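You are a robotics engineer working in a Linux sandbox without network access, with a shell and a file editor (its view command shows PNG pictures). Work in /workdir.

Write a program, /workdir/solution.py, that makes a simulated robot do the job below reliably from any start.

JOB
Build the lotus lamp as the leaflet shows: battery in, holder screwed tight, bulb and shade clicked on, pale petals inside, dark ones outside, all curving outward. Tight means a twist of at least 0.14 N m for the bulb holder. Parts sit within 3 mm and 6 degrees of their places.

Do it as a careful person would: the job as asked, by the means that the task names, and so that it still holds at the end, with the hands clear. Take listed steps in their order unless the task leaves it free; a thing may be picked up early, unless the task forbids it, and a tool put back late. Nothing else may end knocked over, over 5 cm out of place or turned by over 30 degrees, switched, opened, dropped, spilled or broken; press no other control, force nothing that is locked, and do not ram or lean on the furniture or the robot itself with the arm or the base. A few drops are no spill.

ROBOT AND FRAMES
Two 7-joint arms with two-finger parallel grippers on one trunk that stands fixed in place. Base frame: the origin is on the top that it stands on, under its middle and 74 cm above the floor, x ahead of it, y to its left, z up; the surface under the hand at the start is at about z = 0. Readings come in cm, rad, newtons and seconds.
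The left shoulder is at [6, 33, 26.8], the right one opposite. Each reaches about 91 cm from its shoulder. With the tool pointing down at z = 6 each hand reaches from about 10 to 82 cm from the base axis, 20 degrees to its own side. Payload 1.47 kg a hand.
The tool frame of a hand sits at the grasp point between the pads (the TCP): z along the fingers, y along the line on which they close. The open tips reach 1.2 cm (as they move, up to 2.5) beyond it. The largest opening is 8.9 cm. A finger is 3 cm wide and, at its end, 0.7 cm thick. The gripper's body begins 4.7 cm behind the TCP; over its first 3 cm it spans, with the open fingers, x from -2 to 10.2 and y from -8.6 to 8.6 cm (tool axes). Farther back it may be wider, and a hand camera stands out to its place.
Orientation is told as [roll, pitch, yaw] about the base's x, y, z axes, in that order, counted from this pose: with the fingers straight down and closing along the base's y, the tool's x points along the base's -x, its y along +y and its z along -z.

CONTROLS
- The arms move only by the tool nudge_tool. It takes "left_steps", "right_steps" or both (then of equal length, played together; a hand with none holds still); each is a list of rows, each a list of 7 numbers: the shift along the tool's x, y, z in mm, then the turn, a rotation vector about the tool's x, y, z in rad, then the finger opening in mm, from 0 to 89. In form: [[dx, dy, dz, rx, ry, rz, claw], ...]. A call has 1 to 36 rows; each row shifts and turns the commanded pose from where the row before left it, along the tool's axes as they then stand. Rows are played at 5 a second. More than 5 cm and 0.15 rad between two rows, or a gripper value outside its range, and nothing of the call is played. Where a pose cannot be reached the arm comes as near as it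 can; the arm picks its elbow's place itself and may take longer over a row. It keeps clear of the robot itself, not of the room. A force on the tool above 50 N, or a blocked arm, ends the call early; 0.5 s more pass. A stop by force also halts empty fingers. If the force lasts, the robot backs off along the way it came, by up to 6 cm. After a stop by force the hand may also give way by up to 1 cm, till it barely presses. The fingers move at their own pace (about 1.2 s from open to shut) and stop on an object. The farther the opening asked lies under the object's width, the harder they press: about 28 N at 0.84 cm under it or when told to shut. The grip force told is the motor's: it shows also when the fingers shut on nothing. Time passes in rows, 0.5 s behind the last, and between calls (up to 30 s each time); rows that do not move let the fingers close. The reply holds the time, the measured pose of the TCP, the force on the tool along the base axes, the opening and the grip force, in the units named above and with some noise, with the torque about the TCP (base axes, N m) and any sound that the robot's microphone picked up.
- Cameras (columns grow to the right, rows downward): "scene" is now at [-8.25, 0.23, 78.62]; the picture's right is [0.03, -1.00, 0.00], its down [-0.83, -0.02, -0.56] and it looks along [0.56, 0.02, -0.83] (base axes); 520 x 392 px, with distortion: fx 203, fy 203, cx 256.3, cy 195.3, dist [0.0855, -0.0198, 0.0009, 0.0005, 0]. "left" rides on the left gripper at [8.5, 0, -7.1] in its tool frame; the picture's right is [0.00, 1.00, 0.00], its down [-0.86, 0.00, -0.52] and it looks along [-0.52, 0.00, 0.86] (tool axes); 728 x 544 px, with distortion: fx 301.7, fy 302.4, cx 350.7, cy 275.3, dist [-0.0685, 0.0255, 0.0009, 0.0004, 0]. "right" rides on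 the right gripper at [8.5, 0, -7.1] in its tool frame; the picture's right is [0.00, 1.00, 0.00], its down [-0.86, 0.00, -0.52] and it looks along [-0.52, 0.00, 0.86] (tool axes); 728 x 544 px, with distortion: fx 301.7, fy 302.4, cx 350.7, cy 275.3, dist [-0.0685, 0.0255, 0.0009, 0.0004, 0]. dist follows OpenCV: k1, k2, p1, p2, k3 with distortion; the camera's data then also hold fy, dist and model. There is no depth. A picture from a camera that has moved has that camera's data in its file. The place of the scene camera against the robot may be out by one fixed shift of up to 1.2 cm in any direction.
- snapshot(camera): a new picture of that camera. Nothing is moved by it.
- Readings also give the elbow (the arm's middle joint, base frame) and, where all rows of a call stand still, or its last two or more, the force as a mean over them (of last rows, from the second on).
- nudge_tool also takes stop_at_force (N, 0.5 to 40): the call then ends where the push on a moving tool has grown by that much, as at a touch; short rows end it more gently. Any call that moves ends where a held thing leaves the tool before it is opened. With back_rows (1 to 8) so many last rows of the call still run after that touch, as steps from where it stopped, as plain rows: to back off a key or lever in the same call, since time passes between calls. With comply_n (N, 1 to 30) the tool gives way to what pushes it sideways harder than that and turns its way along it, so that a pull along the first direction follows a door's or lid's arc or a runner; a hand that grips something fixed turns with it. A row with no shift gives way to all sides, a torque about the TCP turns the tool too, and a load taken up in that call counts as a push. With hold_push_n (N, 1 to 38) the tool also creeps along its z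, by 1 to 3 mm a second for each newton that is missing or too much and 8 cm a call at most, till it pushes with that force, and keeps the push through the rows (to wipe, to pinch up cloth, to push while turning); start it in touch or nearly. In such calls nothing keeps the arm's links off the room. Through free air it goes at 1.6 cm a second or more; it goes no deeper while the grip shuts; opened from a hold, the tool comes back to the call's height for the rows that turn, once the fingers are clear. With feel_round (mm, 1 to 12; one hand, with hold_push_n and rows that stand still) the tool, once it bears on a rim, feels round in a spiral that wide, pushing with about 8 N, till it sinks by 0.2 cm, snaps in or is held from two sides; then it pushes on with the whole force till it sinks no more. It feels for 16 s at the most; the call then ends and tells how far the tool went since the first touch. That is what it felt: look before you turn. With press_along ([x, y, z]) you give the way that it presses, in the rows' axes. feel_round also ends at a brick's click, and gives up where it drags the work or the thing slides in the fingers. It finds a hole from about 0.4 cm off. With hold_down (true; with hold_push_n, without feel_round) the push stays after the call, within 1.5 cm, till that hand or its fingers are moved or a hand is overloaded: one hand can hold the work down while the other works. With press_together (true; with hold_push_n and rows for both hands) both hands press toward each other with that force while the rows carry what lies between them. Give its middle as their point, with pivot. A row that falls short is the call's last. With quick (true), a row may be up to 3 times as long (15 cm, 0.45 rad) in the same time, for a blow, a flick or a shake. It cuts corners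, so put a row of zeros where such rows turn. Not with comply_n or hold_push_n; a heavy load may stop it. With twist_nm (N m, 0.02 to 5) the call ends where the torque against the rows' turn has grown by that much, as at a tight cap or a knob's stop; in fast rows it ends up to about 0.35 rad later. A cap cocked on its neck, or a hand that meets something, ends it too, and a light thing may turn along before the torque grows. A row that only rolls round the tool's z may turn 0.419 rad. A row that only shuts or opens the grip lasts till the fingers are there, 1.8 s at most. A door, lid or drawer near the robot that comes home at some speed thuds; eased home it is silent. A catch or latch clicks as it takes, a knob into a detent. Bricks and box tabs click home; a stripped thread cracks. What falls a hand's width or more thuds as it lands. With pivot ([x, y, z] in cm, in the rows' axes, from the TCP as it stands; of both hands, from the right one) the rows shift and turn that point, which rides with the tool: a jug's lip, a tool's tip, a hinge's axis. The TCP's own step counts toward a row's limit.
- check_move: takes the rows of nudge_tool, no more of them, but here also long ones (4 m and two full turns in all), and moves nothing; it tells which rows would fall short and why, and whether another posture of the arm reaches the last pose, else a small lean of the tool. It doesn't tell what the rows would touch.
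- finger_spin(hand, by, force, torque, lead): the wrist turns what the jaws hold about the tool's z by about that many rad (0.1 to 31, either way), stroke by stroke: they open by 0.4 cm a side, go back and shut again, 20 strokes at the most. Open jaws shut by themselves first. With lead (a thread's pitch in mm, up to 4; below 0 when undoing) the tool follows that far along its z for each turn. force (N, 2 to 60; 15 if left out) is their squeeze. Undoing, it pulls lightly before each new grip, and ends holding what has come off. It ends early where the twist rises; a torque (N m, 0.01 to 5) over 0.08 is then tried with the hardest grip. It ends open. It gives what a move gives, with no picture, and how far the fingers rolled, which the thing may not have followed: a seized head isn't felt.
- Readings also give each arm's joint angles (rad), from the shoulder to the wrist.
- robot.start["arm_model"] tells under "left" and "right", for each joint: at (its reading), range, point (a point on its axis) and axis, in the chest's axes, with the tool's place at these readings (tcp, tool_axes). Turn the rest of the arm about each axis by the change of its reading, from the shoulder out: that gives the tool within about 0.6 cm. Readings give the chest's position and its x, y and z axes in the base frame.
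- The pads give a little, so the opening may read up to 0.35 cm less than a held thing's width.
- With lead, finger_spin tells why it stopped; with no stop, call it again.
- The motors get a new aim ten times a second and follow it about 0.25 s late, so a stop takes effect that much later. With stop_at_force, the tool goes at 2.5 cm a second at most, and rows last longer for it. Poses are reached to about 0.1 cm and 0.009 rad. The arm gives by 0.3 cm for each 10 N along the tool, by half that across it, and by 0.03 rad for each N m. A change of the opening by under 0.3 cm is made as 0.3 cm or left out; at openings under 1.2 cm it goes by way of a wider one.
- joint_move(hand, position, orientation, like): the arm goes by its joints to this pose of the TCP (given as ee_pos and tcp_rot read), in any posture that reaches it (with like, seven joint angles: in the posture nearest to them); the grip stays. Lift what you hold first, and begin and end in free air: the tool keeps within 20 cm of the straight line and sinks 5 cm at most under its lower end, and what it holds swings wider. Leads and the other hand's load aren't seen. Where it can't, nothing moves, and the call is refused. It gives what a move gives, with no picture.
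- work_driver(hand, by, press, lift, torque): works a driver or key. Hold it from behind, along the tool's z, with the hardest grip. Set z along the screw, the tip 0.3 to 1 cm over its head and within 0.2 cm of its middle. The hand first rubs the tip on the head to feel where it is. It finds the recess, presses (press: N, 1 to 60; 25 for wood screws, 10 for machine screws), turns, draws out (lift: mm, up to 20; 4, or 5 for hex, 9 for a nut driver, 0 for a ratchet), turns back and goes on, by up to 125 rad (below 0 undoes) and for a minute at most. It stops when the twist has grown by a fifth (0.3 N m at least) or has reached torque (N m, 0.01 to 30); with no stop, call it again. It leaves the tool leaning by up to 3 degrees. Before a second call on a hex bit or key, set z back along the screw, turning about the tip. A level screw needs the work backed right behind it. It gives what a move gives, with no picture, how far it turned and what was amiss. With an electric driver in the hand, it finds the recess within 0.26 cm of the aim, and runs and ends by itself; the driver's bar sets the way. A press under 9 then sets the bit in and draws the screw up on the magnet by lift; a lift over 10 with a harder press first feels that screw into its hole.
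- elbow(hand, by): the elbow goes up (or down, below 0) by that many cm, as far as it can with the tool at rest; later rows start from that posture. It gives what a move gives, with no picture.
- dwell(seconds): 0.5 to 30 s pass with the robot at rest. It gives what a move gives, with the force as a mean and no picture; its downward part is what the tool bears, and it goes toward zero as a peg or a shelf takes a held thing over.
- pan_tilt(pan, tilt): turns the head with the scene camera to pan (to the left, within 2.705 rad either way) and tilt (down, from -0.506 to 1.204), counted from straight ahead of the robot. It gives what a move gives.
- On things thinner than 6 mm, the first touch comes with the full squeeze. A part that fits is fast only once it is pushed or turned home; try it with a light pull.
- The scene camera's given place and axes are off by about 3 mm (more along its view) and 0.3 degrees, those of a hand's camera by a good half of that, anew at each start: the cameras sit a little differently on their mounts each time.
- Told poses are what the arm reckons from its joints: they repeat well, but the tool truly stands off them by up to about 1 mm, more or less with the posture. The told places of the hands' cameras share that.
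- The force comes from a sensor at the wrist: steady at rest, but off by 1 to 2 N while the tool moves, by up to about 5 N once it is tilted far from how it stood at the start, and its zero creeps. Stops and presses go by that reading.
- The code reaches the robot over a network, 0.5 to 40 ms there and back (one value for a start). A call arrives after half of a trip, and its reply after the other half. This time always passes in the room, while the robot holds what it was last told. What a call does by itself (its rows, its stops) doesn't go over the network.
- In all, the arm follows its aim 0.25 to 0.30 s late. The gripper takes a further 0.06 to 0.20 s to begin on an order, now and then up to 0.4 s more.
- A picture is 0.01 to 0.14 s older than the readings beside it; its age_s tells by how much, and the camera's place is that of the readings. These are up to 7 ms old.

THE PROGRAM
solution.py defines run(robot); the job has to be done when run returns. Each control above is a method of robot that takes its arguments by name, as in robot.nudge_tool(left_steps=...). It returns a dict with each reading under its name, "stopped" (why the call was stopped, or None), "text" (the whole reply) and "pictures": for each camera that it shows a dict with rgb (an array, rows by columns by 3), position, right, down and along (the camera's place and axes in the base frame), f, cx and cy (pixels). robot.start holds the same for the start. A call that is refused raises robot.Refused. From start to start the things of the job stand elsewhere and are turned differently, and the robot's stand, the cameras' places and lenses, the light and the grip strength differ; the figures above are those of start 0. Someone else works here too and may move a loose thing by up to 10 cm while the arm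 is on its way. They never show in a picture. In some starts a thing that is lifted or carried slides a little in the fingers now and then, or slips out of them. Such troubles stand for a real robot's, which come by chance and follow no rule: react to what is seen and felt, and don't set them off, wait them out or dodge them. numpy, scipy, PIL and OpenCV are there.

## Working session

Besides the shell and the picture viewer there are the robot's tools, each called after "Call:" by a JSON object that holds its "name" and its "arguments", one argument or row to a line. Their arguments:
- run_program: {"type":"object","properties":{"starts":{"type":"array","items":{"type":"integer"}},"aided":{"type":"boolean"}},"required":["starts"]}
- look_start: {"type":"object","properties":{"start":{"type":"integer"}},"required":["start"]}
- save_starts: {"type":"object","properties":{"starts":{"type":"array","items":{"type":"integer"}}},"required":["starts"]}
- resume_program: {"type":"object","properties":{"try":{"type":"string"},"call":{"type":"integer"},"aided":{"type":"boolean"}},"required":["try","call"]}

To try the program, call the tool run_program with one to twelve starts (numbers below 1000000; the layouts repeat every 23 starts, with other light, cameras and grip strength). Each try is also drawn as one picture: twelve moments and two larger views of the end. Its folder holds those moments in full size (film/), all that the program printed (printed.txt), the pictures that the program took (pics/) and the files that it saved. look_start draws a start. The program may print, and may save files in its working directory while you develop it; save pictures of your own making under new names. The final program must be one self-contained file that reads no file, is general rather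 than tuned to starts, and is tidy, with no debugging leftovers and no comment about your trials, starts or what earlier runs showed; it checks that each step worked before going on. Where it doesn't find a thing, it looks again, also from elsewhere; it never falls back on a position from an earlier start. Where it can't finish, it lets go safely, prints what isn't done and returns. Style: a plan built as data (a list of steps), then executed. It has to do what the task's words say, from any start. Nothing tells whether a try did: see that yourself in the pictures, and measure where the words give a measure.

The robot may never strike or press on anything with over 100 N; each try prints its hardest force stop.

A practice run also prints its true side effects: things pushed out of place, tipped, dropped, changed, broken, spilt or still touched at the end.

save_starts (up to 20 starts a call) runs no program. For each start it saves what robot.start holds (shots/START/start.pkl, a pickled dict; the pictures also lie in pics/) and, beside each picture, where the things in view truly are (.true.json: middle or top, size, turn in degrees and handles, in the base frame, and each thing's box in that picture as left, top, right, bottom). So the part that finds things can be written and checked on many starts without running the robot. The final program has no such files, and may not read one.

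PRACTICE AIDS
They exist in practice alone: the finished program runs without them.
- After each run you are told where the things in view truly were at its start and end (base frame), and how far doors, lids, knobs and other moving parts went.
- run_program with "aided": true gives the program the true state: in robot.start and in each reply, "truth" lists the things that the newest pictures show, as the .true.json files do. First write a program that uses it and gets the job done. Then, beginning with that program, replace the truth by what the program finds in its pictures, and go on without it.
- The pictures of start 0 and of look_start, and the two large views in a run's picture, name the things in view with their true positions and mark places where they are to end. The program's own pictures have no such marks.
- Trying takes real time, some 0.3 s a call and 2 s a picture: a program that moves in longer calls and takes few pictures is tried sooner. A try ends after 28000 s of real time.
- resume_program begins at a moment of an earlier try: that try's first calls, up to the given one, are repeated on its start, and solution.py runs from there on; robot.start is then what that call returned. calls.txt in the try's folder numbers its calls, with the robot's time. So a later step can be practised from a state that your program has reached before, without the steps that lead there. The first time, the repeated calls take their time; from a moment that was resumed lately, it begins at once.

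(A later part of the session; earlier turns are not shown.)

```bash
cd /workdir && cat src/00_head.py src/10_arms.py
```

```text
"""Builds the lotus lamp with two arms, from parts that lie scattered over the board.

Lengths are in cm, angles in rad, and a pose is a 4 x 4 matrix in the base frame.
"""
import copy
import functools
import itertools
from dataclasses import dataclass

import cv2
import numpy as np
from scipy import ndimage
from scipy.spatial import cKDTree
from scipy.spatial.transform import Rotation

cv2.setNumThreads(1)

# ---------------------------------------------------------------------------- geometry

EX, EY, EZ = np.eye(3)
FINGERS_DOWN = np.diag([-1.0, 1.0, -1.0])


class Trouble(Exception):
    """An attempt failed; the step may be tried afresh."""


class Changed(Trouble):
    """Things near a spot are not as they were believed to be."""

    def __init__(self, message, spot):
        super().__init__(message)
        self.spot = spot


class Missing(Trouble):
    """None of the known parts will do."""


def unit(v):
    v = np.asarray(v, float)
    return v / np.maximum(np.linalg.norm(v, axis=-1, keepdims=True), 1e-9)


def spin(vector):
    return Rotation.from_rotvec(vector).as_matrix()


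def unspin(matrix):
    return Rotation.from_matrix(matrix).as_rotvec()


def frame(axes=np.eye(3), origin=(0, 0, 0)):
    pose = np.eye(4)
    pose[:3, :3], pose[:3, 3] = axes, origin
    return pose


def shift(x=0.0, y=0.0, z=0.0):
    return frame(origin=(x, y, z))


def turn(axis, angle):
    return frame(spin(np.asarray(axis, float) * angle))


def inverse(pose):
    return frame(pose[:3, :3].T, -pose[:3, :3].T @ pose[:3, 3])


def carry(pose, points):
    return np.asarray(points) @ pose[:3, :3].T + pose[:3, 3]


def aim(z, x, origin=(0, 0, 0)):
    """The pose with this z axis whose x axis lies nearest to x."""
    z = unit(z)
    y = unit(np.cross(z, x))
    return frame(np.c_[np.cross(y, z), y, z], origin)


def heading(angle):
    return np.array([np.cos(angle), np.sin(angle), 0.0])


def tool_pose(origin, roll=0.0, pitch=0.0, yaw=0.0):
    return frame(Rotation.from_euler('xyz', [roll, pitch, yaw]).as_matrix() @ FINGERS_DOWN, origin)


def apart(a, b):
    """Distance and angle between two poses."""
    return np.linalg.norm(a[:3, 3] - b[:3, 3]), np.linalg.norm(unspin(a[:3, :3].T @ b[:3, :3]))


def angle_between(a, b):
    return np.arccos(np.clip(unit(a) @ unit(b), -1, 1))


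def blend(a, b, share):
    axes = a[:3, :3] @ spin(share * unspin(a[:3, :3].T @ b[:3, :3]))
    return frame(axes, a[:3, 3] + share * (b[:3, 3] - a[:3, 3]))


# ---------------------------------------------------------------------------- arms

FULL_OPEN = 8.9
CAMERA = frame(np.c_[EY, unit([-0.8567, 0, -0.5156]), unit([-0.5156, 0, 0.8567])], (8.5, 0, -7.1))


def tip_reach(width):
    """How far the fingertips stand beyond the TCP at this opening."""
    return np.sqrt(5.5 ** 2 - (width / 2 - 0.9) ** 2) - 3.0


def hand_balls(width):
    """Balls (x, y, z, radius) round the hand and wrist, in the tool frame."""
    tip, half = tip_reach(width), width / 2
    balls = [(0, 0, -7.8, 4.4), (0, 0, -12, 4.8), (0, 0, -18, 5.0), (0, 0, -24, 6.5),
             (8.7, 0, -7.6, 3.2), (5.5, 0, -11, 2.5)]
    for side in (-1, 1):
        balls += [(0, side * (half + 0.5), tip - 1.2, 1.9), (0, side * (half + 1.2), tip - 3.6, 2.0),
                  (0, side * (half + 2.3), tip - 6.0, 1.9), (0, side * 3.6, -6.8, 2.6)]
    return np.array(balls, float)


class Chain:
    """Kinematics of one arm, for many postures at a time."""

    def __init__(self, model, chest):
        self.at = np.array(model['at'])
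        self.low, self.high = np.array(model['range']).T + [[0.1], [-0.1]]
        self.low[0] = 0.1                     # below this the shoulder's housing sweeps the leaflet
        self.low[3] = 0.55                    # short of the stretched elbow
        self.points = carry(chest, model['point'])
        self.axes = unit(model['axis']) @ chest[:3, :3].T
        self.tool = chest @ frame(spin(unspin(np.array(model['tool_axes']).T)), model['tcp'])
        self.cross = np.array([np.cross(np.eye(3), axis) for axis in self.axes])

    def forward(self, q):
        """Tool poses, joint points and joint axes."""
        angle = (q - self.at)[..., None, None]
        turns = np.eye(3) + np.sin(angle) * self.cross + (1 - np.cos(angle)) * (self.cross @ self.cross)
        points, axes = np.empty((2, len(q), 7, 3))
        rot, offset = np.broadcast_to(np.eye(3), (len(q), 3, 3)), 0.0
        for i in range(7):
            points[:, i], axes[:, i] = rot @ self.points[i] + offset, rot @ self.axes[i]
            rot = rot @ turns[:, i]
            offset = points[:, i] - rot @ self.points[i]
        tools = np.tile(np.eye(4), (len(q), 1, 1))
        tools[:, :3, :3], tools[:, :3, 3] = rot @ self.tool[:3, :3], rot @ self.tool[:3, 3] + offset
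        return tools, points, axes

    def solve(self, goals, seeds, rounds=36, settle=True):
        """Postures near the seeds that reach the goals, and which of them do.

        With settle the spare freedom is used to keep off the joints' ends.
        """
        q, weight = np.array(seeds, float), np.ones(np.shape(seeds))
        lowest = weight * (self.low + 0.4)
        lowest[:, 0] = np.clip(q[:, 0], self.low[0] + 0.1, lowest[:, 0])
        for k in range(rounds + 1):
            tools, points, axes = self.forward(q)
            error = np.c_[(goals[..., :3, 3] - tools[:, :3, 3]) / 25,
                          unspin(goals[..., :3, :3] @ tools[:, :3, :3].transpose(0, 2, 1))]
            if k == rounds:
                break
            jac = np.concatenate([np.cross(axes, tools[:, None, :3, 3] - points) / 25, axes], 2)
            pull = np.zeros_like(q)
            if settle and k < rounds - 6:
                pull = 0.5 * (np.clip(q, lowest, self.high - 0.4) - q)
            weighted = jac * weight[..., None]
            rest = error - np.einsum('nij,ni->nj', jac, pull)
            normal = jac.transpose(0, 2, 1) @ weighted + 3e-4 * np.eye(6)
            step = pull + (weighted @ np.linalg.solve(normal, rest[..., None]))[..., 0]
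            q += step * np.minimum(1, 0.4 / (np.abs(step).max(1, keepdims=True) + 1e-9))
            if settle:
                q[:, 6] = (q[:, 6] + np.pi) % (2 * np.pi) - np.pi
                held = np.clip(q[:, :6], self.low[:6], self.high[:6])
                weight[:, :6] = np.where(held == q[:, :6], 1.0, 0.03)
                q[:, :6] = held
        inside = ((q > self.low - 0.05) & (q < self.high + 0.05)).all(1)
        return q, inside & (np.abs(error).max(1) < 2e-3)

    def strain(self, q):
        """How awkward the postures are."""
        near_end = np.clip(q, self.low + 0.35, self.high - 0.35) - q
        straight_wrist = np.maximum(0, 0.4 - np.abs(q[..., 5]))
        return (20 * (near_end ** 2).sum(-1) + 12 * straight_wrist ** 2 + 0.15 * q[..., 4] ** 2
                + 0.15 * q[..., 2] ** 2 + 0.15 * q[..., 1] ** 2)


class Arm:
    """One arm: its readings, its moves and what it holds."""

    SEEDS = np.array([[q1, 0.2, 0.4 - q1, 1.8, q5, q6, 0.0]
                      for q1 in (0.5, 1.4) for q5, q6 in ((0, 1.2), (1.3, 1.2), (-1.3, 1.2), (0, -0.6))]
                     + [[0.2, -0.5, -0.6, 2.8, -0.5, 0.7, 0.0]])
    SLOWNESS = np.array([1, 1, 1, 1, 0.7, 0.7, 0.4])

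    def __init__(self, body, name):
        self.body, self.name = body, name
        self.side = 1 if name == 'left' else -1
        start = body.robot.start
        chest = frame(np.array(start['chest axes']).T, start['chest position'])
        self.chain = Chain(start['arm_model'][name], chest)
        self.offset, self.mount = np.zeros(3), np.eye(4)      # by how much the told tool and camera are off
        self.target = self.pose
        self.opening = min(FULL_OPEN, self.width)
        self.held, self.grasp = None, None                    # the part's pose is given in the tool frame

    def reading(self, key):
        return np.array(self.body.reply[f'{self.name}_{key}'], float)

    pose = property(lambda self: tool_pose(self.reading('ee_pos') + self.offset, *self.reading('tcp_rot')))
    joints = property(lambda self: self.reading('joint angles'))
    width = property(lambda self: float(self.reading('gripper_width')))
    force = property(lambda self: self.reading('wrist_force'))
    grip_force = property(lambda self: float(self.reading('gripper_force')))
    holds = property(lambda self: self.width > self.opening + 0.12 and self.grip_force > 2.5)
    other = property(lambda self: self.body.arms['right' if self.name == 'left' else 'left'])

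    def balls(self, q, hand=True):
        """Centres and radii of balls round the arm, and round its hand and load, in each posture."""
        tools, points, axes = self.chain.forward(q)
        shoulder, upper, elbow, wrist = (points[:, i] for i in (1, 2, 3, 4))
        back = axes[:, 4] * np.sum(axes[:, 4] * (elbow - wrist), 1, keepdims=True)
        up, inward = unit(upper - shoulder), -self.side * axes[:, 1]
        bulge = [shoulder + 6 * inward + k * up for k in (0, 3, 6, 9, 12, 15)]
        centres = np.stack(bulge + [shoulder + 14 * up, shoulder + 20 * up, elbow]
                           + [wrist + back * s for s in (0.8, 0.55, 0.28, 0)], 1)
        radii = np.array([5.9] * 6 + [6.5, 7.0, 9.0, 7.0, 6.5, 7.5, 8.0])
        local = hand_balls(max(self.width, self.opening))
        if not hand:
            local = local[2:4]
        elif self.held:
            load = self.held.points[::6]
            local = np.r_[local, np.c_[load, np.full(len(load), 0.5)]]
        placed = local[:, :3] @ tools[:, :3, :3].transpose(0, 2, 1) + tools[:, None, :3, 3]
        return np.concatenate([centres, placed], 1), np.r_[radii, local[:, 3]]

    def room(self, q, hand=True, other=True):
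        """The least gap to the room, the things and the other arm, in each posture."""
        centres, radii = self.balls(q, hand)
        gap = (centres - self.body.corner).min(-1)
        gap = np.minimum(gap, self.body.obstacles.query(centres, distance_upper_bound=15)[0])
        if other:
            theirs, their_radii = self.other.balls(self.other.joints[None])
            between = np.linalg.norm(centres[:, :, None] - theirs[0], axis=-1) - their_radii
            gap = np.minimum(gap, between.min(-1))
        return (gap - radii).min(1)

    def postures(self, goals, other=False):
        """For each goal the postures that reach it with the arm in the clear, and their costs."""
        seeds = np.r_[self.joints[None], self.SEEDS]
        q = np.tile(seeds, (len(goals), 1))
        wanted = np.repeat(np.array(goals), len(seeds), 0)
        tools, _, axes = self.chain.forward(q)
        along = np.sum(axes[:, 6] * tools[:, :3, 2], 1)
        mix = tools[:, :3, :3].transpose(0, 2, 1) @ wanted[:, :3, :3]
        q[:, 6] += along * np.arctan2(mix[:, 1, 0] - mix[:, 0, 1], mix[:, 0, 0] + mix[:, 1, 1])
        q, reached = self.chain.solve(wanted, q)
        cost = np.full(len(q), np.inf)
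        if reached.any():
            room = self.room(q[reached], hand=False, other=other)
            cost[reached] = np.where(room > 1, self.chain.strain(q[reached]) + 0.3 * np.maximum(0, 3 - room), np.inf)
        return q.reshape(len(goals), -1, 7), cost.reshape(len(goals), -1)

    def follow(self, q, poses):
        """The postures in which straight moves through the poses would leave the arm; None if it can't."""
        path, last = [q], self.chain.forward(q[None])[0][0]
        for pose in poses:
            distance, angle = apart(last, pose)
            count = int(max(distance / 3, angle / 0.15)) + 1
            for k in range(count):
                q, reached = self.chain.solve(blend(last, pose, (k + 1) / count), path[-1][None], 3, settle=False)
                if not reached[0] or np.abs(q[0] - path[-1]).max() > 0.45:
                    return None
                path.append(q[0])
            last = pose

    def clear(self, path):
        """Whether the postures keep a margin, which may shrink to what there is at the two ends."""
        room = self.room(path)
        tools = self.chain.forward(path)[0][:, :3, 3]
        need = np.full(len(path), 2.0)
        for end in (0, -1):
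            need = np.minimum(need, room[end] - 0.3 + 0.15 * np.linalg.norm(tools - tools[end], axis=1))
        return (room >= need).all()

    def swing_clear(self, a, b):
        path = np.linspace(a, b, int(np.abs(b - a).max() / 0.07) + 3)
        tools = self.chain.forward(path)[0][:, :3, 3]
        strays = np.linalg.norm(tools - np.linspace(tools[0], tools[-1], len(tools)), axis=1).max()
        return strays < 18 and tools[:, 2].min() > tools[[0, -1], 2].min() - 4.5 and self.clear(path)

    def route(self, goal):
        """Postures to swing through on the way to the goal posture."""
        start = self.joints
        if self.swing_clear(start, goal):
            return [goal]
        mids = np.array([start + share * (goal - start) for share in (0.5, 0.2, 0.8)])
        tools = self.chain.forward(mids)[0]
        offsets = [(0, 0, 7), (0, 0, 14), (-4, 10, 8), (-6, 22, 12), (6, 8, 10)]
        wanted = np.array([shift(x, self.side * y, z) @ tool for x, y, z in offsets for tool in tools])
        vias, reached = self.chain.solve(wanted, np.tile(mids, (len(offsets), 1)), 14, settle=False)
        rests = [[0.5, -0.3, -0.4, 2.0, 0, 1.4, q7] for q7 in (start[6], goal[6])]
        vias = np.r_[vias[reached], rests]
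        vias = vias[self.room(vias) > 2]
        first = [via for via in vias if self.swing_clear(start, via)]
        last = [via for via in vias if self.swing_clear(via, goal)]
        for a, b in sorted(itertools.product(first, last), key=lambda pair: np.abs(pair[0] - pair[1]).sum()):
            if np.array_equal(a, b):
                return [a, goal]
            if self.swing_clear(a, b):
                return [a, b, goal]
        return None

    def swing(self, q, pose=None):
        pose = self.chain.forward(q[None])[0][0] if pose is None else pose
        angles = Rotation.from_matrix(pose[:3, :3] @ FINGERS_DOWN).as_euler('xyz')
        self.body.call('joint_move', hand=self.name, position=(pose[:3, 3] - self.offset).tolist(),
                       orientation=angles.tolist(), like=q.tolist())
        self.target = pose
        if self.body.reply['stopped'] or apart(self.pose, pose)[0] > 1:
            self.target = self.pose
            raise Trouble(f'the {self.name} arm was stopped on its way: {self.body.reply["stopped"]}')

    def way(self, goal, then=()):
        """Postures to swing through to the goal, none if the straight line will do; None if there is no way.

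        The last posture also serves the straight moves that are to follow.
        """
        def serves(q):
            path = self.follow(q, then)
            return path is not None and self.room(path, hand=False, other=False).min() > 0.7

        distance, angle = apart(self.pose, goal)
        if distance < 25 and angle < 1.2:
            path = self.follow(self.joints, [goal])
            if path is not None and self.chain.strain(path[-1]) < 3 and self.clear(path) and serves(path[-1]):
                return []
        (q,), (cost,) = self.postures([goal], other=True)
        cost = cost + 0.4 * np.abs(q - self.joints) @ self.SLOWNESS
        routes = (self.route(q[i]) for i in np.argsort(cost)[:min(5, np.isfinite(cost).sum())] if serves(q[i]))
        return next(filter(None, routes), None)

    def travel(self, path, opening=None):
        """Goes through free air to the first pose of the path, ready for the rest; whether there was a way."""
        route = self.way(path[0], path[1:])
        if route is None:
            return False
        for q in route:
            self.swing(q, path[0] if q is route[-1] else None)
        if not route or opening not in (None, self.opening):
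            self.slide(path[0], opening=opening, must=True)
        return True

    def choose(self, paths, extra=0.0, tries=4, opening=None):
        """Travels to the handiest of these paths and returns its number; None if there is no way to any."""
        q, cost = self.postures([path[0] for path in paths])
        cost = (cost + 0.4 * np.abs(q - self.joints) @ self.SLOWNESS).min(1) + extra
        order = np.argsort(cost)[:min(tries, np.isfinite(cost).sum())]
        return next((i for i in order if self.travel(paths[i], opening)), None)

    def rest(self):
        """Gets out of the other arm's way."""
        if self.side * self.pose[1, 3] < 30 or self.pose[2, 3] < 24:
            self.choose([[tool_pose((40, 38 * self.side, 28), yaw=yaw)] for yaw in np.arange(0.4, 6, 0.8)], tries=8)

    def watch(self, eye, spot, azimuths=np.arange(0, 6.2, np.pi / 4)):
        """Takes a picture of the spot from the eye, clear above the fingers; None if the arm can't get there."""
        paths = [[aim(np.subtract(spot, eye), heading(azimuth), eye) @ turn(EX, -0.2) @ inverse(CAMERA)]
                 for azimuth in azimuths]
        return None if self.choose(paths, opening=None if self.held else FULL_OPEN) is None else self.look()

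    def rows(self, poses, step=4.0, turn_step=0.14):
        rows, last = [], self.target
        for pose in poses:
            distance, angle = apart(last, pose)
            count = max(1, int(np.ceil(max(distance / step, angle / turn_step))))
            line = [blend(last, pose, k / count) for k in range(count + 1)]
            for a, b in zip(line, line[1:]):
                move = inverse(a) @ b
                rows.append([*(10 * move[:3, 3]).tolist(), *unspin(move[:3, :3]).tolist(), 10 * self.opening])
            last = pose
        return rows

    def play(self, rows, **options):
        """Plays the rows and returns why they were stopped, or None."""
        for first in range(0, len(rows), 36):
            stopped = self.body.call('nudge_tool', **{f'{self.name}_steps': rows[first:first + 36]}, **options)['stopped']
            if stopped:
                self.target = self.pose
                return stopped
        return None

    def slide(self, *poses, step=4.0, opening=None, must=False, **options):
        """Moves the tool along straight lines and returns why it was stopped, or None."""
        if opening is not None:
            self.opening = float(np.clip(opening, 0, FULL_OPEN))
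        rows, self.target = self.rows(poses, step), poses[-1]
        stopped = self.play(rows, **options)
        if 'hold_push_n' in options or 'comply_n' in options or apart(self.pose, self.target)[0] > 1.2:
            self.target = self.pose
        if must and (stopped or apart(self.pose, poses[-1])[0] > 1.2):
            raise Trouble(f'the {self.name} hand fell short: {stopped}')
        return stopped

    def feel(self, goal, force, fine=1.5, step=0.2):
        """Moves to the goal, the last stretch slowly, and returns by how much a touch left it short."""
        distance = apart(self.target, goal)[0]
        near = blend(goal, self.target, min(1.0, fine / max(distance, 1e-6)))
        rows = self.rows([near], 0.5) if distance > fine else []
        self.target = near if rows else self.target
        rows += self.rows([goal], step)
        self.target = goal
        return apart(self.pose, goal)[0] if self.play(rows, stop_at_force=force) else 0.0

    def grip(self, opening):
        """Sets the fingers and returns the opening that they reach."""
        self.slide(self.target, opening=opening)
        return self.width

    def push(self, force, rows, **options):
        """Presses with this force for some rows."""
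        self.play([[0, 0, 0, 0, 0, 0, 10 * self.opening]] * rows, hold_push_n=force, **options)
        self.target = self.pose

    def check(self):
        if not self.holds:
            raise Trouble(f'the {self.held.kind.name} has slipped out of the {self.name} hand')

    def measure(self, views, play=(0.5, 0.15)):
        """Finds how the part sits in the hand, and returns by how much its foot has shifted."""
        self.check()
        views = [view.within(self.pose, 0.04 if view.camera == self.name else 0.12) for view in views]
        fit = fit_in_hand(self.held, views, play)
        if fit.support < 0.25:
            raise Trouble(f'the {fit.kind.name} in the {self.name} hand is not to be made out')
        moved, self.held = apart(fit.pose, self.held.pose)[0], fit
        return moved

    def slipped(self, view):
        """Whether the hand's own view shows that the part has slid in the fingers."""
        self.check()
        fit = fit_in_hand(self.held, [view.within(self.pose, 0.04)], (0.4, 0.1))
        if fit.support > 0.25 and apart(fit.pose, self.held.pose)[0] < 0.4:
            self.measure([view], (0.1, 0.02))
            return False
        return True

    def look(self):
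        """A picture of the hand's camera, without what the two hands hide."""
        view = View(self.body.robot.snapshot(camera=self.name)['pictures'][self.name], self.offset, self.mount)
        for arm in (self, self.other):
            if np.linalg.norm(arm.pose[:3, 3] - view.place) < 30:
                view.add_hand(arm.pose, arm.width, arm is self)
        view.camera = self.name
        view.balance(self.body.board)
        return view


class Body:
    """The robot: its latest reply, its two arms, and the points and the corner of the room that they keep clear of."""

    def __init__(self, robot):
        self.robot, self.reply, self.snaps = robot, robot.start, 0
        self.obstacles, self.corner, self.board = None, None, np.zeros((0, 3))
        self.arms = {name: Arm(self, name) for name in ('left', 'right')}

    def call(self, control, **arguments):
        try:
            self.reply = getattr(self.robot, control)(**arguments)
        except self.robot.Refused as refusal:
            raise Trouble(f'{control} was refused: {refusal}') from refusal
        self.snaps += 'snap' in str(self.reply.get('heard'))
        return self.reply
```

```bash
cd /workdir && cat src/20_shapes.py src/30_views.py src/35_base.py
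```

```text
# ---------------------------------------------------------------------------- shapes

# Each material's range of purpleness, warmth and lightness (logarithms, see View.colours).
MATERIALS = {
    'pale': ((0.3, 0.98), (-0.15, 0.4), (4.2, 9)),
    'dark': ((0.9, 9), (0.0, 0.7), (3.0, 9)),
    'tab': ((-0.4, 0.05), (0.54, 1.15), (3.8, 9)),
    'brass': ((-9, -0.28), (0.25, 9), (3.0, 9)),
    'flame': ((-9, -0.28), (0.35, 1.25), (4.45, 9)),
    'blue': ((-0.15, 0.35), (-9, 0.08), (3.0, 4.9)),
    'white': ((-0.22, 0.14), (-0.15, 0.31), (4.95, 9)),
    'steel': ((-0.22, 0.14), (-0.15, 0.33), (4.25, 9)),
    'black': ((-0.3, 0.16), (-0.15, 0.6), (0, 4.3)),
}
NAMES = list(MATERIALS)
RANGES = np.array(list(MATERIALS.values()), np.float32)


def likeness(colours, material):
    """How well the colours fit a material (a name, or one number for each colour), from 0 to 1."""
    limits = RANGES[NAMES.index(material) if isinstance(material, str) else material]
    inside = np.minimum(colours - limits[..., 0], limits[..., 1] - colours)
    return np.clip(0.5 + inside / np.float32([0.25, 0.16, 0.4]), 0, 1).prod(-1)


class Shape:
    """A solid made of rings of points along its z axis, with a material for each band between two rings."""

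    def __init__(self, rings, materials):
        rings = np.asarray(rings, float)
        count, around = rings.shape[:2]
        index = np.arange(count * around).reshape(count, around)
        beside = np.roll(index, -1, 1)
        self.points = rings.reshape(-1, 3)
        self.faces = np.stack([index[:-1], beside[:-1], beside[1:], index[1:]], -1).reshape(-1, 4)
        self.materials = np.repeat([NAMES.index(name) for name in materials], around)
        a, b, c, d = self.points[self.faces].transpose(1, 0, 2)
        self.centres, self.normals = (a + b + c + d) / 4, unit(np.cross(c - a, d - b))
        self.middle = (self.points.min(0) + self.points.max(0)) / 2

        edges = np.r_[np.stack([index[1:-1], beside[1:-1], index[:-2], index[1:-1]], -1).reshape(-1, 4),
                      np.stack([beside[:-1], beside[1:], index[:-1], beside[:-1]], -1).reshape(-1, 4)]
        lengths = np.linalg.norm(self.points[edges[:, 0]] - self.points[edges[:, 1]], axis=1)
        counts = np.ceil(lengths / 0.35 - 0.05).astype(int)
        share = np.concatenate([(np.arange(n) + 0.5) / n for n in counts if n])[:, None]
        edges = np.repeat(edges, counts, 0)
        first, last = self.points[edges[:, 0]], self.points[edges[:, 1]]
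        self.marks, self.runs, self.sides = first + share * (last - first), unit(last - first), edges[:, 2:]
        self.mark_edges = edges[:, :2], share

        spans = np.linalg.norm(b - a, axis=1) + np.linalg.norm(c - d, axis=1)
        skin = [self.marks] + [np.linspace(a[i] + s * (d[i] - a[i]), b[i] + s * (c[i] - b[i]), int(spans[i]) + 2)
                               for i in np.flatnonzero(spans > 1.6) for s in (0.25, 0.75)]
        skin = np.concatenate(skin)
        self.skin = skin[np.unique(np.round(skin / 0.4), axis=0, return_index=True)[1]]


def turned(profile, around=20):
    """A round solid from (height, radius, material of the band up to there)."""
    circle = np.array([heading(angle) for angle in np.arange(around) * 2 * np.pi / around])
    return Shape([z * EZ + r * circle for z, r, _ in profile], [material for *_, material in profile[1:]])


def box_ring(centre, half_width, half_depth, normal=EY):
    return [centre + x * half_width * EX + y * half_depth * normal for x, y in ((1, 1), (-1, 1), (-1, -1), (1, -1))]


class Petal(Shape):
    """A petal: z runs from the end of its tab toward the tip, x across, and the blade bends toward y."""

    TAB = 2.42
    STATIONS = (0, 0.1, 0.2, 0.3, 0.4, 0.5, 0.6, 0.7, 0.8, 0.88, 0.95, 1)
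    WIDTHS = (0.51, 0.72, 0.87, 0.975, 1, 0.99, 0.935, 0.83, 0.67, 0.49, 0.29, 0.09)

    def __init__(self, material, rise, bend, half_width):
        self.material, self.rise, self.bend, self.half_width = material, rise, bend, half_width
        rings = [box_ring(0 * EZ, 0, 0), box_ring(0 * EZ, 0.8, 0.4), box_ring(self.TAB * EZ, 0.8, 0.4)]
        for share, width in zip(self.STATIONS, self.WIDTHS):
            section = self.section(share)
            rings.append(box_ring(section[:3, 3], width * half_width, 0.175, section[:3, 1]))
        super().__init__(rings + [box_ring(section[:3, 3], 0, 0)], ['tab'] * 3 + [material] * len(self.STATIONS))

    def section(self, share):
        """The frame on the blade's midline, at this share of the way from its root to its tip."""
        return aim((0, 1.49 * self.bend * np.cos(1.49 * share), self.rise), EX,
                   (0, 0.08 + self.bend * np.sin(1.49 * share), self.TAB + share * self.rise))


PALE, DARK = Petal('pale', 9.0, 2.46, 2.22), Petal('dark', 10.2, 4.2, 2.7)
BATTERY = turned([(0, 0, None), (0, 1.52, 'steel'), (0.6, 1.52, 'steel'), (2.8, 1.52, 'blue'), (3.4, 1.52, 'steel'),
                  (3.4, 0, 'steel')])
HOLDER = turned([(0, 0, None), (0, 2.4, 'black'), (3.1, 2.4, 'black'), (3.1, 1.78, 'black'), (3.9, 1.78, 'brass'),
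                 (3.9, 0.52, 'brass'), (3.9, 0, 'black')])
BULB = turned([(0, 0, None), (0, 0.4, 'steel'), (0.8, 0.4, 'steel'), (0.8, 0.81, 'white'), (1.95, 0.81, 'white'),
               (2.4, 0.98, 'flame'), (2.9, 0.99, 'flame'), (3.7, 0.65, 'flame'), (4.57, 0.18, 'flame'),
               (4.57, 0, 'flame')], 14)
SHADE = turned([(0, 0, None), (0, 2.26, 'white'), (5.82, 2.26, 'white'), (6.6, 1.35, 'white'), (6.6, 0, 'white')], 24)


def hand_boxes(width):
    """Boxes (low corner, high corner) round the fingers, the gripper's body and the camera, in the tool frame."""
    tip, half = tip_reach(width), width / 2
    finger = np.array([[(-1.5, 0, -4), (1.5, 0.7, 0)], [(-0.9, 0.7, -4), (0.9, 1.25, -0.8)],
                       [(-1.5, 0.2, -6.3), (1.5, 1.9, -4)], [(-1.2, 1.9, -7.5), (1.2, 3.3, -4.7)],
                       [(-1.2, 3.3, -9), (1.2, 5, -5.6)]]) + (0, half, tip)
    body = [[(-2.6, -5.6, -7.7), (2.6, 5.6, -4.7)], [(-4, -5.6, -16), (4, 5.6, -7.2)], [(5.5, -2.4, -11), (10.4, 2.4, -5.6)]]
    return np.r_[finger, np.sort(finger * (1, -1, 1), 1), body]


def box_gaps(boxes, points):
    """Each point's distance from the nearest box; below zero inside."""
    over = np.maximum(boxes[:, 0] - points[..., None, :], points[..., None, :] - boxes[:, 1])
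    return (np.linalg.norm(np.maximum(over, 0), axis=-1) + np.minimum(over.max(-1), 0)).min(-1)


def box_corners(boxes):
    return np.stack([boxes[:, pick, (0, 1, 2)] for pick in itertools.product((0, 1), repeat=3)], 1)


# ---------------------------------------------------------------------------- pictures

WOOD = np.float32([-0.13, 0.43, 5.0])


class View:
    """A picture of a hand camera, with the pose that it was taken from."""

    def __init__(self, picture, offset=np.zeros(3), mount=np.eye(4)):
        axes = np.array([picture['right'], picture['down'], picture['along']], float).T
        self.told = frame(spin(unspin(axes)), picture['position'] + offset)
        self.pose = self.told @ mount
        self.rgb, self.tint = picture['rgb'], np.zeros(3, np.float32)
        self.lens = np.array([[picture['f'], 0, picture['cx']], [0, picture['fy'], picture['cy']], [0, 0, 1]])
        self.dist = np.array(picture['dist'], float)
        self.framed = np.zeros(self.rgb.shape[:2], np.uint8)
        self.framed[5:495, 5:-5] = 1          # the gripper's body fills the rows below
        self.free, self.hands, self.slack = self.framed.copy(), [], 0.06

    place = property(lambda self: self.pose[:3, 3])

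    def project(self, points):
        local = (points - self.place) @ self.pose[:3, :3]
        depth = np.maximum(local[..., 2], 0.1)
        x, y = np.clip(local[..., 0] / depth, -2, 2), np.clip(local[..., 1] / depth, -2, 2)
        k1, k2, p1, p2, k3 = self.dist
        r = x * x + y * y
        grow = 1 + r * (k1 + r * (k2 + r * k3)) + 2 * (p1 * y + p2 * x)
        return np.stack([self.lens[0, 0] * (x * grow + p2 * r) + self.lens[0, 2],
                         self.lens[1, 1] * (y * grow + p1 * r) + self.lens[1, 2]], -1)

    def rays(self, pixels):
        flat = cv2.undistortPoints(np.array(pixels, float).reshape(-1, 1, 2), self.lens, self.dist)[:, 0]
        return unit(np.c_[flat, np.ones(len(flat))] @ self.pose[:3, :3].T)

    def at_height(self, pixels, z):
        rays = self.rays(pixels)
        return self.place + rays * ((z - self.place[2]) / np.minimum(rays[:, 2], -0.05))[:, None]

    def colours(self, pixels=None):
        """Purpleness, warmth and lightness at the pixels, or everywhere."""
        rgb = self.rgb if pixels is None else sample(self.rgb, pixels)
        mix = np.float32([[1, 1, 1 / 3], [-2, 0, 1 / 3], [1, -1, 1 / 3]])
        return np.log(rgb + np.float32(8)) @ mix - self.tint

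    def balance(self, board):
        """Takes out the picture's exposure and colour cast, judged by these points on the wooden board."""
        pixels = self.project(board)
        self.tint = np.zeros(3, np.float32)
        colours = self.colours(pixels)
        wood = (sample(self.free, pixels) > 0) & (np.abs(colours - WOOD) < (0.2, 0.22, 0.9)).all(1)
        nearest = np.argsort(np.linalg.norm(board[wood] - self.place, axis=1))[:500]
        if len(nearest) > 40:
            self.tint = np.median(colours[wood][nearest], 0) - WOOD

    def sees(self, points):
        """Whether the points are in the picture, with no hand before them."""
        seen = sample(self.framed, self.project(points)) > 0
        for boxes, pose in self.hands:
            eye, spots = carry(inverse(pose), self.place), carry(inverse(pose), points)
            cuts = (boxes + [[-0.12], [0.12]] - eye) / (spots - eye + 1e-9)[:, None, None]
            seen &= (np.maximum(cuts.min(2).max(-1), 0) > np.minimum(cuts.max(2).min(-1), 1)).all(1)
        return seen

    def add_hand(self, pose, width, own):
        boxes = hand_boxes(width)[:10 if own else None]
        self.hands.append((boxes, pose))
        for corners in carry(pose, box_corners(boxes)):
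            if ((corners - self.place) @ self.pose[:3, 2]).min() > 1:
                cv2.fillConvexPoly(self.free, cv2.convexHull(self.project(corners).astype(np.int32)), 0)

    def behind(self, things):
        """The same picture without what these things hide."""
        view, mask = copy.copy(self), np.zeros_like(self.free)
        for thing in things:
            if ((thing.points - self.place) @ self.pose[:3, 2]).min() > 1:
                mask |= paint(self, thing.kind.shape, thing.pose)[0]
        mask = cv2.dilate(mask, np.ones((3, 3))) == 0
        view.free, view.framed = self.free * mask, self.framed * mask
        return view

    def within(self, pose, slack):
        """The same picture, placed in the frame of this pose, which is known to within the slack."""
        view = copy.copy(self)
        view.pose, view.slack = inverse(pose) @ self.pose, slack
        view.hands = [(boxes, inverse(pose) @ hand) for boxes, hand in self.hands]
        return view


def sample(image, pixels):
    """The image's values at these places; zero outside of it."""
    if not pixels.size:
        return np.zeros(pixels.shape[:-1] + image.shape[2:], image.dtype)
    grid = pixels.astype(np.float32).reshape(-1, pixels.shape[-2], 2)
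    return cv2.remap(image, grid, None, cv2.INTER_LINEAR).reshape(pixels.shape[:-1] + image.shape[2:])


def paint(view, shape, pose):
    """A picture of the shape's materials (numbered from 1), and which of its faces are turned to the camera."""
    to_camera = carry(inverse(pose), view.place) - shape.centres
    front = np.sum(to_camera * shape.normals, 1) > 0
    corners = np.round(view.project(carry(pose, shape.points)) * 8).astype(np.int32)[shape.faces]
    image = np.zeros(view.free.shape, np.uint8)
    for face in np.flatnonzero(front)[np.argsort(-np.sum(to_camera[front] ** 2, 1))]:
        cv2.fillConvexPoly(image, corners[face], int(shape.materials[face]) + 1, 8, 3)
    return image, front


def outline(view, shape, pose):
    """The shape's visible edges: points, their pixels, their outward normals in the picture, and the material inside."""
    image, front = paint(view, shape, pose)
    one, two = shape.sides.T
    rim = front[one] != front[two]
    seam = front[one] & front[two] & (shape.materials[one] != shape.materials[two])
    marks = np.flatnonzero(rim | seam)
    one, two = one[marks], two[marks]
    inner = np.where(front[one] & (~front[two] | (shape.materials[one] < shape.materials[two])), one, two)
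    outward = np.where(rim[marks, None], shape.normals[one] + shape.normals[two],
                       shape.centres[one + two - inner] - shape.centres[inner])
    spots = shape.marks[marks]
    pixels, ahead, out = view.project(carry(pose, [spots, spots + 0.1 * shape.runs[marks], spots + 0.05 * outward]))
    normals = unit(ahead - pixels) @ [[0, 1], [-1, 0]]
    normals *= np.sign(np.sum(normals * (out - pixels), 1, keepdims=True))
    material = shape.materials[inner]
    within, without = sample(image, np.round([pixels - 1.2 * normals, pixels + 2 * normals]))
    keep = (within == material + 1) & (without != material + 1) & view.sees(carry(pose, spots))
    return spots[keep], pixels[keep], normals[keep], material[keep]


def find_edges(view, pixels, normals, material, reach):
    """Where along each normal the material ends, in pixels, and how clear that edge is.

    With no material it looks for the end of a yellow gleam.
    """
    steps = np.arange(-reach - 3, reach + 3.1, 0.5)
    line = pixels[:, None] + steps[:, None] * normals[:, None]
    rgb = ndimage.gaussian_filter1d(sample(view.rgb, line).astype(np.float32), 1.2 if material is None else 2, 1)
    change = (rgb[:, 4:-6] - rgb[:, 6:-4]) / (rgb[:, 5:-5].mean(-1, keepdims=True) + 40)
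    if material is None:
        contrast = np.maximum(change @ np.float32([0.5, 0.5, -0.5]), 0)
        clarity = np.sqrt(contrast)
    else:
        grey, like = change.mean(-1), likeness(view.colours(line), material[:, None])
        contrast = np.sqrt(0.5 * grey ** 2 + 4 * ((change - grey[..., None]) ** 2).sum(-1))
        clarity = np.sqrt(contrast) * (0.15 + like[:, :-10]) * (1 - 0.6 * like[:, 10:])
    peak = (contrast[:, 1:-1] >= contrast[:, :-2]) & (contrast[:, 1:-1] >= contrast[:, 2:])
    steps, clarity = steps[6:-6], clarity[:, 1:-1] * peak
    rows, best = np.arange(len(pixels)), np.argmax(clarity * np.exp(-0.5 * (steps / reach) ** 2), 1)
    before, at, after = (contrast[rows, best + k] for k in range(3))
    fine = np.clip(0.25 * (before - after) / np.minimum(before - 2 * at + after, -1e-6), -0.5, 0.5)
    return steps[best] + fine, np.minimum(clarity[rows, best] / 0.3, 1)


def twist(change):
    return frame(spin(change[3:]), change[:3])


NUDGES = np.array([twist(0.01 * row) for row in np.eye(7, 6, -1)])


def refine(shape, pose, views, reaches=(7, 5, 3, 2, 2), play=(1.5, 0.4), edges=outline):
    """Moves the shape until its outline lies on the edges in the views.

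    play is how far its place and its turn may be off. Returns the pose and the share of the outline that was found.
    """
    centre, count = shift(*shape.middle), 6 + 2 * len(views)
    slack = [view.slack * view.lens[0, 0] / np.linalg.norm(carry(pose, shape.middle) - view.place) for view in views]
    stiffness = 1 / np.r_[np.repeat(play, 6 // len(play)), np.repeat(slack, 2)] ** 2
    total, support = np.zeros(count), 0.0
    for reach in reaches:
        slopes, offsets, clarities = [], [], []
        for i, view in enumerate(views):
            spots, pixels, normals, material = edges(view, shape, pose)
            if len(spots):
                moved = pose @ centre @ NUDGES @ inverse(centre)
                moved = view.project(spots @ moved[:, :3, :3].transpose(0, 2, 1) + moved[:, None, :3, 3])
                own = slice(6 + 2 * i, 8 + 2 * i)
                slope = np.zeros((len(spots), count))
                slope[:, :6], slope[:, own] = 100 * np.sum((moved[1:] - moved[0]) * normals, -1).T, normals
                offset, clarity = find_edges(view, pixels + total[own], normals, material, reach)
                slopes.append(slope)
                offsets.append(offset)
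                clarities.append(clarity)
        if sum(map(len, offsets)) < 15:
            return pose, 0.0
        slope, offset, clarity = map(np.concatenate, (slopes, offsets, clarities))
        change = np.zeros(count)
        for scale in np.geomspace(reach, reach / 3.5, 5):
            weight = 0.3 * clarity ** 2 / (1 + ((offset - slope @ change) / scale) ** 2) ** 2
            change = np.linalg.solve((slope.T * weight) @ slope + np.diag(stiffness),
                                     slope.T @ (weight * offset) - stiffness * total)
        pose, total = pose @ centre @ twist(change[:6]) @ inverse(centre), total + change
        support = np.mean(clarity / (1 + (offset - slope @ change) ** 2))
    return pose, float(support)


# ---------------------------------------------------------------------------- the lamp's base

SOCKET_TOP, CUP_TOP, BOARD_TOP = 4.68, 5.18, 0.88
SOCKETS = {PALE: [turn(EZ, (k - 2) * np.pi / 4) @ shift(0, 4.62, SOCKET_TOP) for k in range(8)],
           DARK: [turn(EZ, (k - 1.5) * np.pi / 4) @ shift(0, 7.45, SOCKET_TOP) for k in range(8)]}
STANDS = [shift(x, side * y, 2.8) @ turn(EZ, np.pi / 2)
          for side in (-1, 1) for x in (-8.2, 0, 8.2) for y in (20, 28, 36) if x >= 0 or y < 36]


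class Rims:
    """The bright rims of the sockets, in the frame of the lamp's base: origin under its middle, x as the robot's."""

    def __init__(self):
        spots, outward = [], []
        for (width, depth), sink, sign in (((2.3, 1.48), 0.1, 1), ((1.64, 0.84), 0.25, -1)):
            for side in (-1, 1):
                spots += [(s * width / 2, side * depth / 2, -sink) for s in (-0.7, -0.25, 0.25, 0.7)]
                spots += [(side * width / 2, s * depth / 2, -sink) for s in (-0.4, 0.4)]
                outward += [sign * side * EY] * 4 + [sign * side * EX] * 2
        sockets = SOCKETS[PALE] + SOCKETS[DARK]
        self.spots = np.concatenate([carry(socket, spots) for socket in sockets])
        self.outward = np.concatenate([outward @ socket[:3, :3].T for socket in sockets])
        self.middle = SOCKET_TOP * EZ

    def edges(self, view, _, pose):
        pixels, ahead, out = view.project(carry(pose, [self.spots, self.spots + 0.1 * np.cross(self.outward, EZ),
                                                       self.spots + 0.05 * self.outward]))
        normals = unit(ahead - pixels) @ [[0, 1], [-1, 0]]
        normals *= np.sign(np.sum(normals * (out - pixels), 1, keepdims=True))
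        keep = (sample(view.free, pixels) > 0) & (view.colours(pixels)[:, 0] < 0.2)
        return self.spots[keep], pixels[keep], normals[keep], None


RIMS = Rims()


def lattice(*ranges):
    return np.stack(np.meshgrid(*[np.linspace(*span) for span in ranges], indexing='ij'), -1).reshape(-1, len(ranges))


def fixture_points():
    """Points on the base, its sockets, the stands, the leaflet and the window sill, in the frame of the base."""
    disc = lattice((-9.3, 9.3, 32), (-9.3, 9.3, 32), (2.55, 2.55, 1))
    disc = [disc[np.hypot(disc[:, 0], disc[:, 1]) < 9], [9.25 * heading(a) + 2.45 * EZ for a in np.arange(0, 6.28, 0.05)]]
    sockets = [carry(pose, lattice((-1.15, 1.15, 5), (-0.74, 0.74, 3), (-1, 0, 2))) for pose in sum(SOCKETS.values(), [])]
    stands = [carry(pose, lattice((-1.38, 1.38, 6), (-1.02, 1.02, 5), (0, 0, 1))) for pose in STANDS]
    cup = [radius * heading(a) + centre for a in np.arange(0, 6.28, 0.3)
           for radius, centre in ((1.9, CUP_TOP * EZ), (1.2, (14.4, 21.5, 1.8)))]
    leaflet = [lattice((-15.2 - 0.577 * z, 0, 1), (-21, 21, 57 if z < 8 else 29), (z, 0, 1))
               for z in np.r_[0:8:0.7, 8.7:27:1.5]]
    sill = lattice((1, 45, 23), (-58, -52.5, 3), (21, 31, 5))
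    return np.concatenate(disc + sockets + stands + [cup, sill] + leaflet)


FIXTURES = fixture_points()
BOARD = np.array([spot for spot in lattice((-14, 19, 23), (-40, 40, 54), (BOARD_TOP, 0, 1)) if np.hypot(*spot[:2]) > 12])
ROOM_CORNER = np.array([-62.5, -59.3, 1.0])


def find_base(views):
    """The pose of the lamp's base, found by the pattern of its sockets; None if the views don't show it."""
    ground = lattice((20, 72, 157), (-40, 40, 241), (SOCKET_TOP, 0, 1)).reshape(157, 241, 3)
    found = []
    for view in views:
        colours = view.colours(view.project(ground))
        gleam = likeness(colours, 'brass') * np.clip(colours[..., 2] - 3.3, 0, 1.5)
        matches = []
        for angle in np.radians(np.arange(-20, 23, 5)):
            pattern = np.zeros((61, 61), np.float32)
            pattern[tuple(np.round(3 * carry(turn(EZ, angle), RIMS.spots)[:, :2] + 30).astype(int).T)] = 1
            _, score, _, (column, row) = cv2.minMaxLoc(
                cv2.matchTemplate(gleam, cv2.GaussianBlur(pattern, (0, 0), 0.7), cv2.TM_CCOEFF))
            matches.append((score, shift(*ground[row + 30, column + 30, :2]) @ turn(EZ, angle)))
        found.append(fit_base(max(matches, key=lambda match: match[0])[1], [view], 1.0))
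    pose, support = max(found, key=lambda fit: fit[1])
    return pose if support > 0.3 else None


def fit_base(pose, views, play=0.3):
    return refine(RIMS, pose, views, (4, 3, 2, 1.5), (play, play, 0.001, 0.001, 0.001, play / 15), RIMS.edges)


def calibrate(base, views):
    """The pose of the base and how the camera sits on its mount, from one camera's views of the base."""
    def unpack(values):
        mount = twist(values[4:])
        for view in views:
            view.pose = view.told @ mount
        return base @ frame(spin(values[3] * EZ), values[:3]), mount

    def misfit(values):
        pose = unpack(values)[0]
        errors = [clarity * np.sum((view.project(carry(pose, spots)) - found) * normals, 1)
                  for view, spots, found, normals, clarity in edges]
        return np.concatenate(errors)

    spread = np.array([2, 2, 0.03, 0.1] + [0.18] * 3 + [0.003] * 3)
    values = np.zeros(len(spread))
    for reach in (6, 4, 3, 2, 1.5):
        pose, edges = unpack(values)[0], []
        for view in views:
            spots, pixels, normals, _ = RIMS.edges(view, RIMS, pose)
            if len(spots):
                offset, clarity = find_edges(view, pixels, normals, None, reach)
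                edges.append((view, spots, pixels + offset[:, None] * normals, normals, clarity))
        for _ in range(3):
            error = misfit(values)
            slope = np.array([misfit(values + 0.01 * step) - error for step in np.diag(spread)]) * 100
            weight = 0.1 / (1 + (2 * error / reach) ** 2) ** 2
            values -= spread * np.linalg.solve((slope * weight) @ slope.T + np.eye(len(spread)),
                                               slope @ (weight * error) + values / spread)
    return unpack(values)
```

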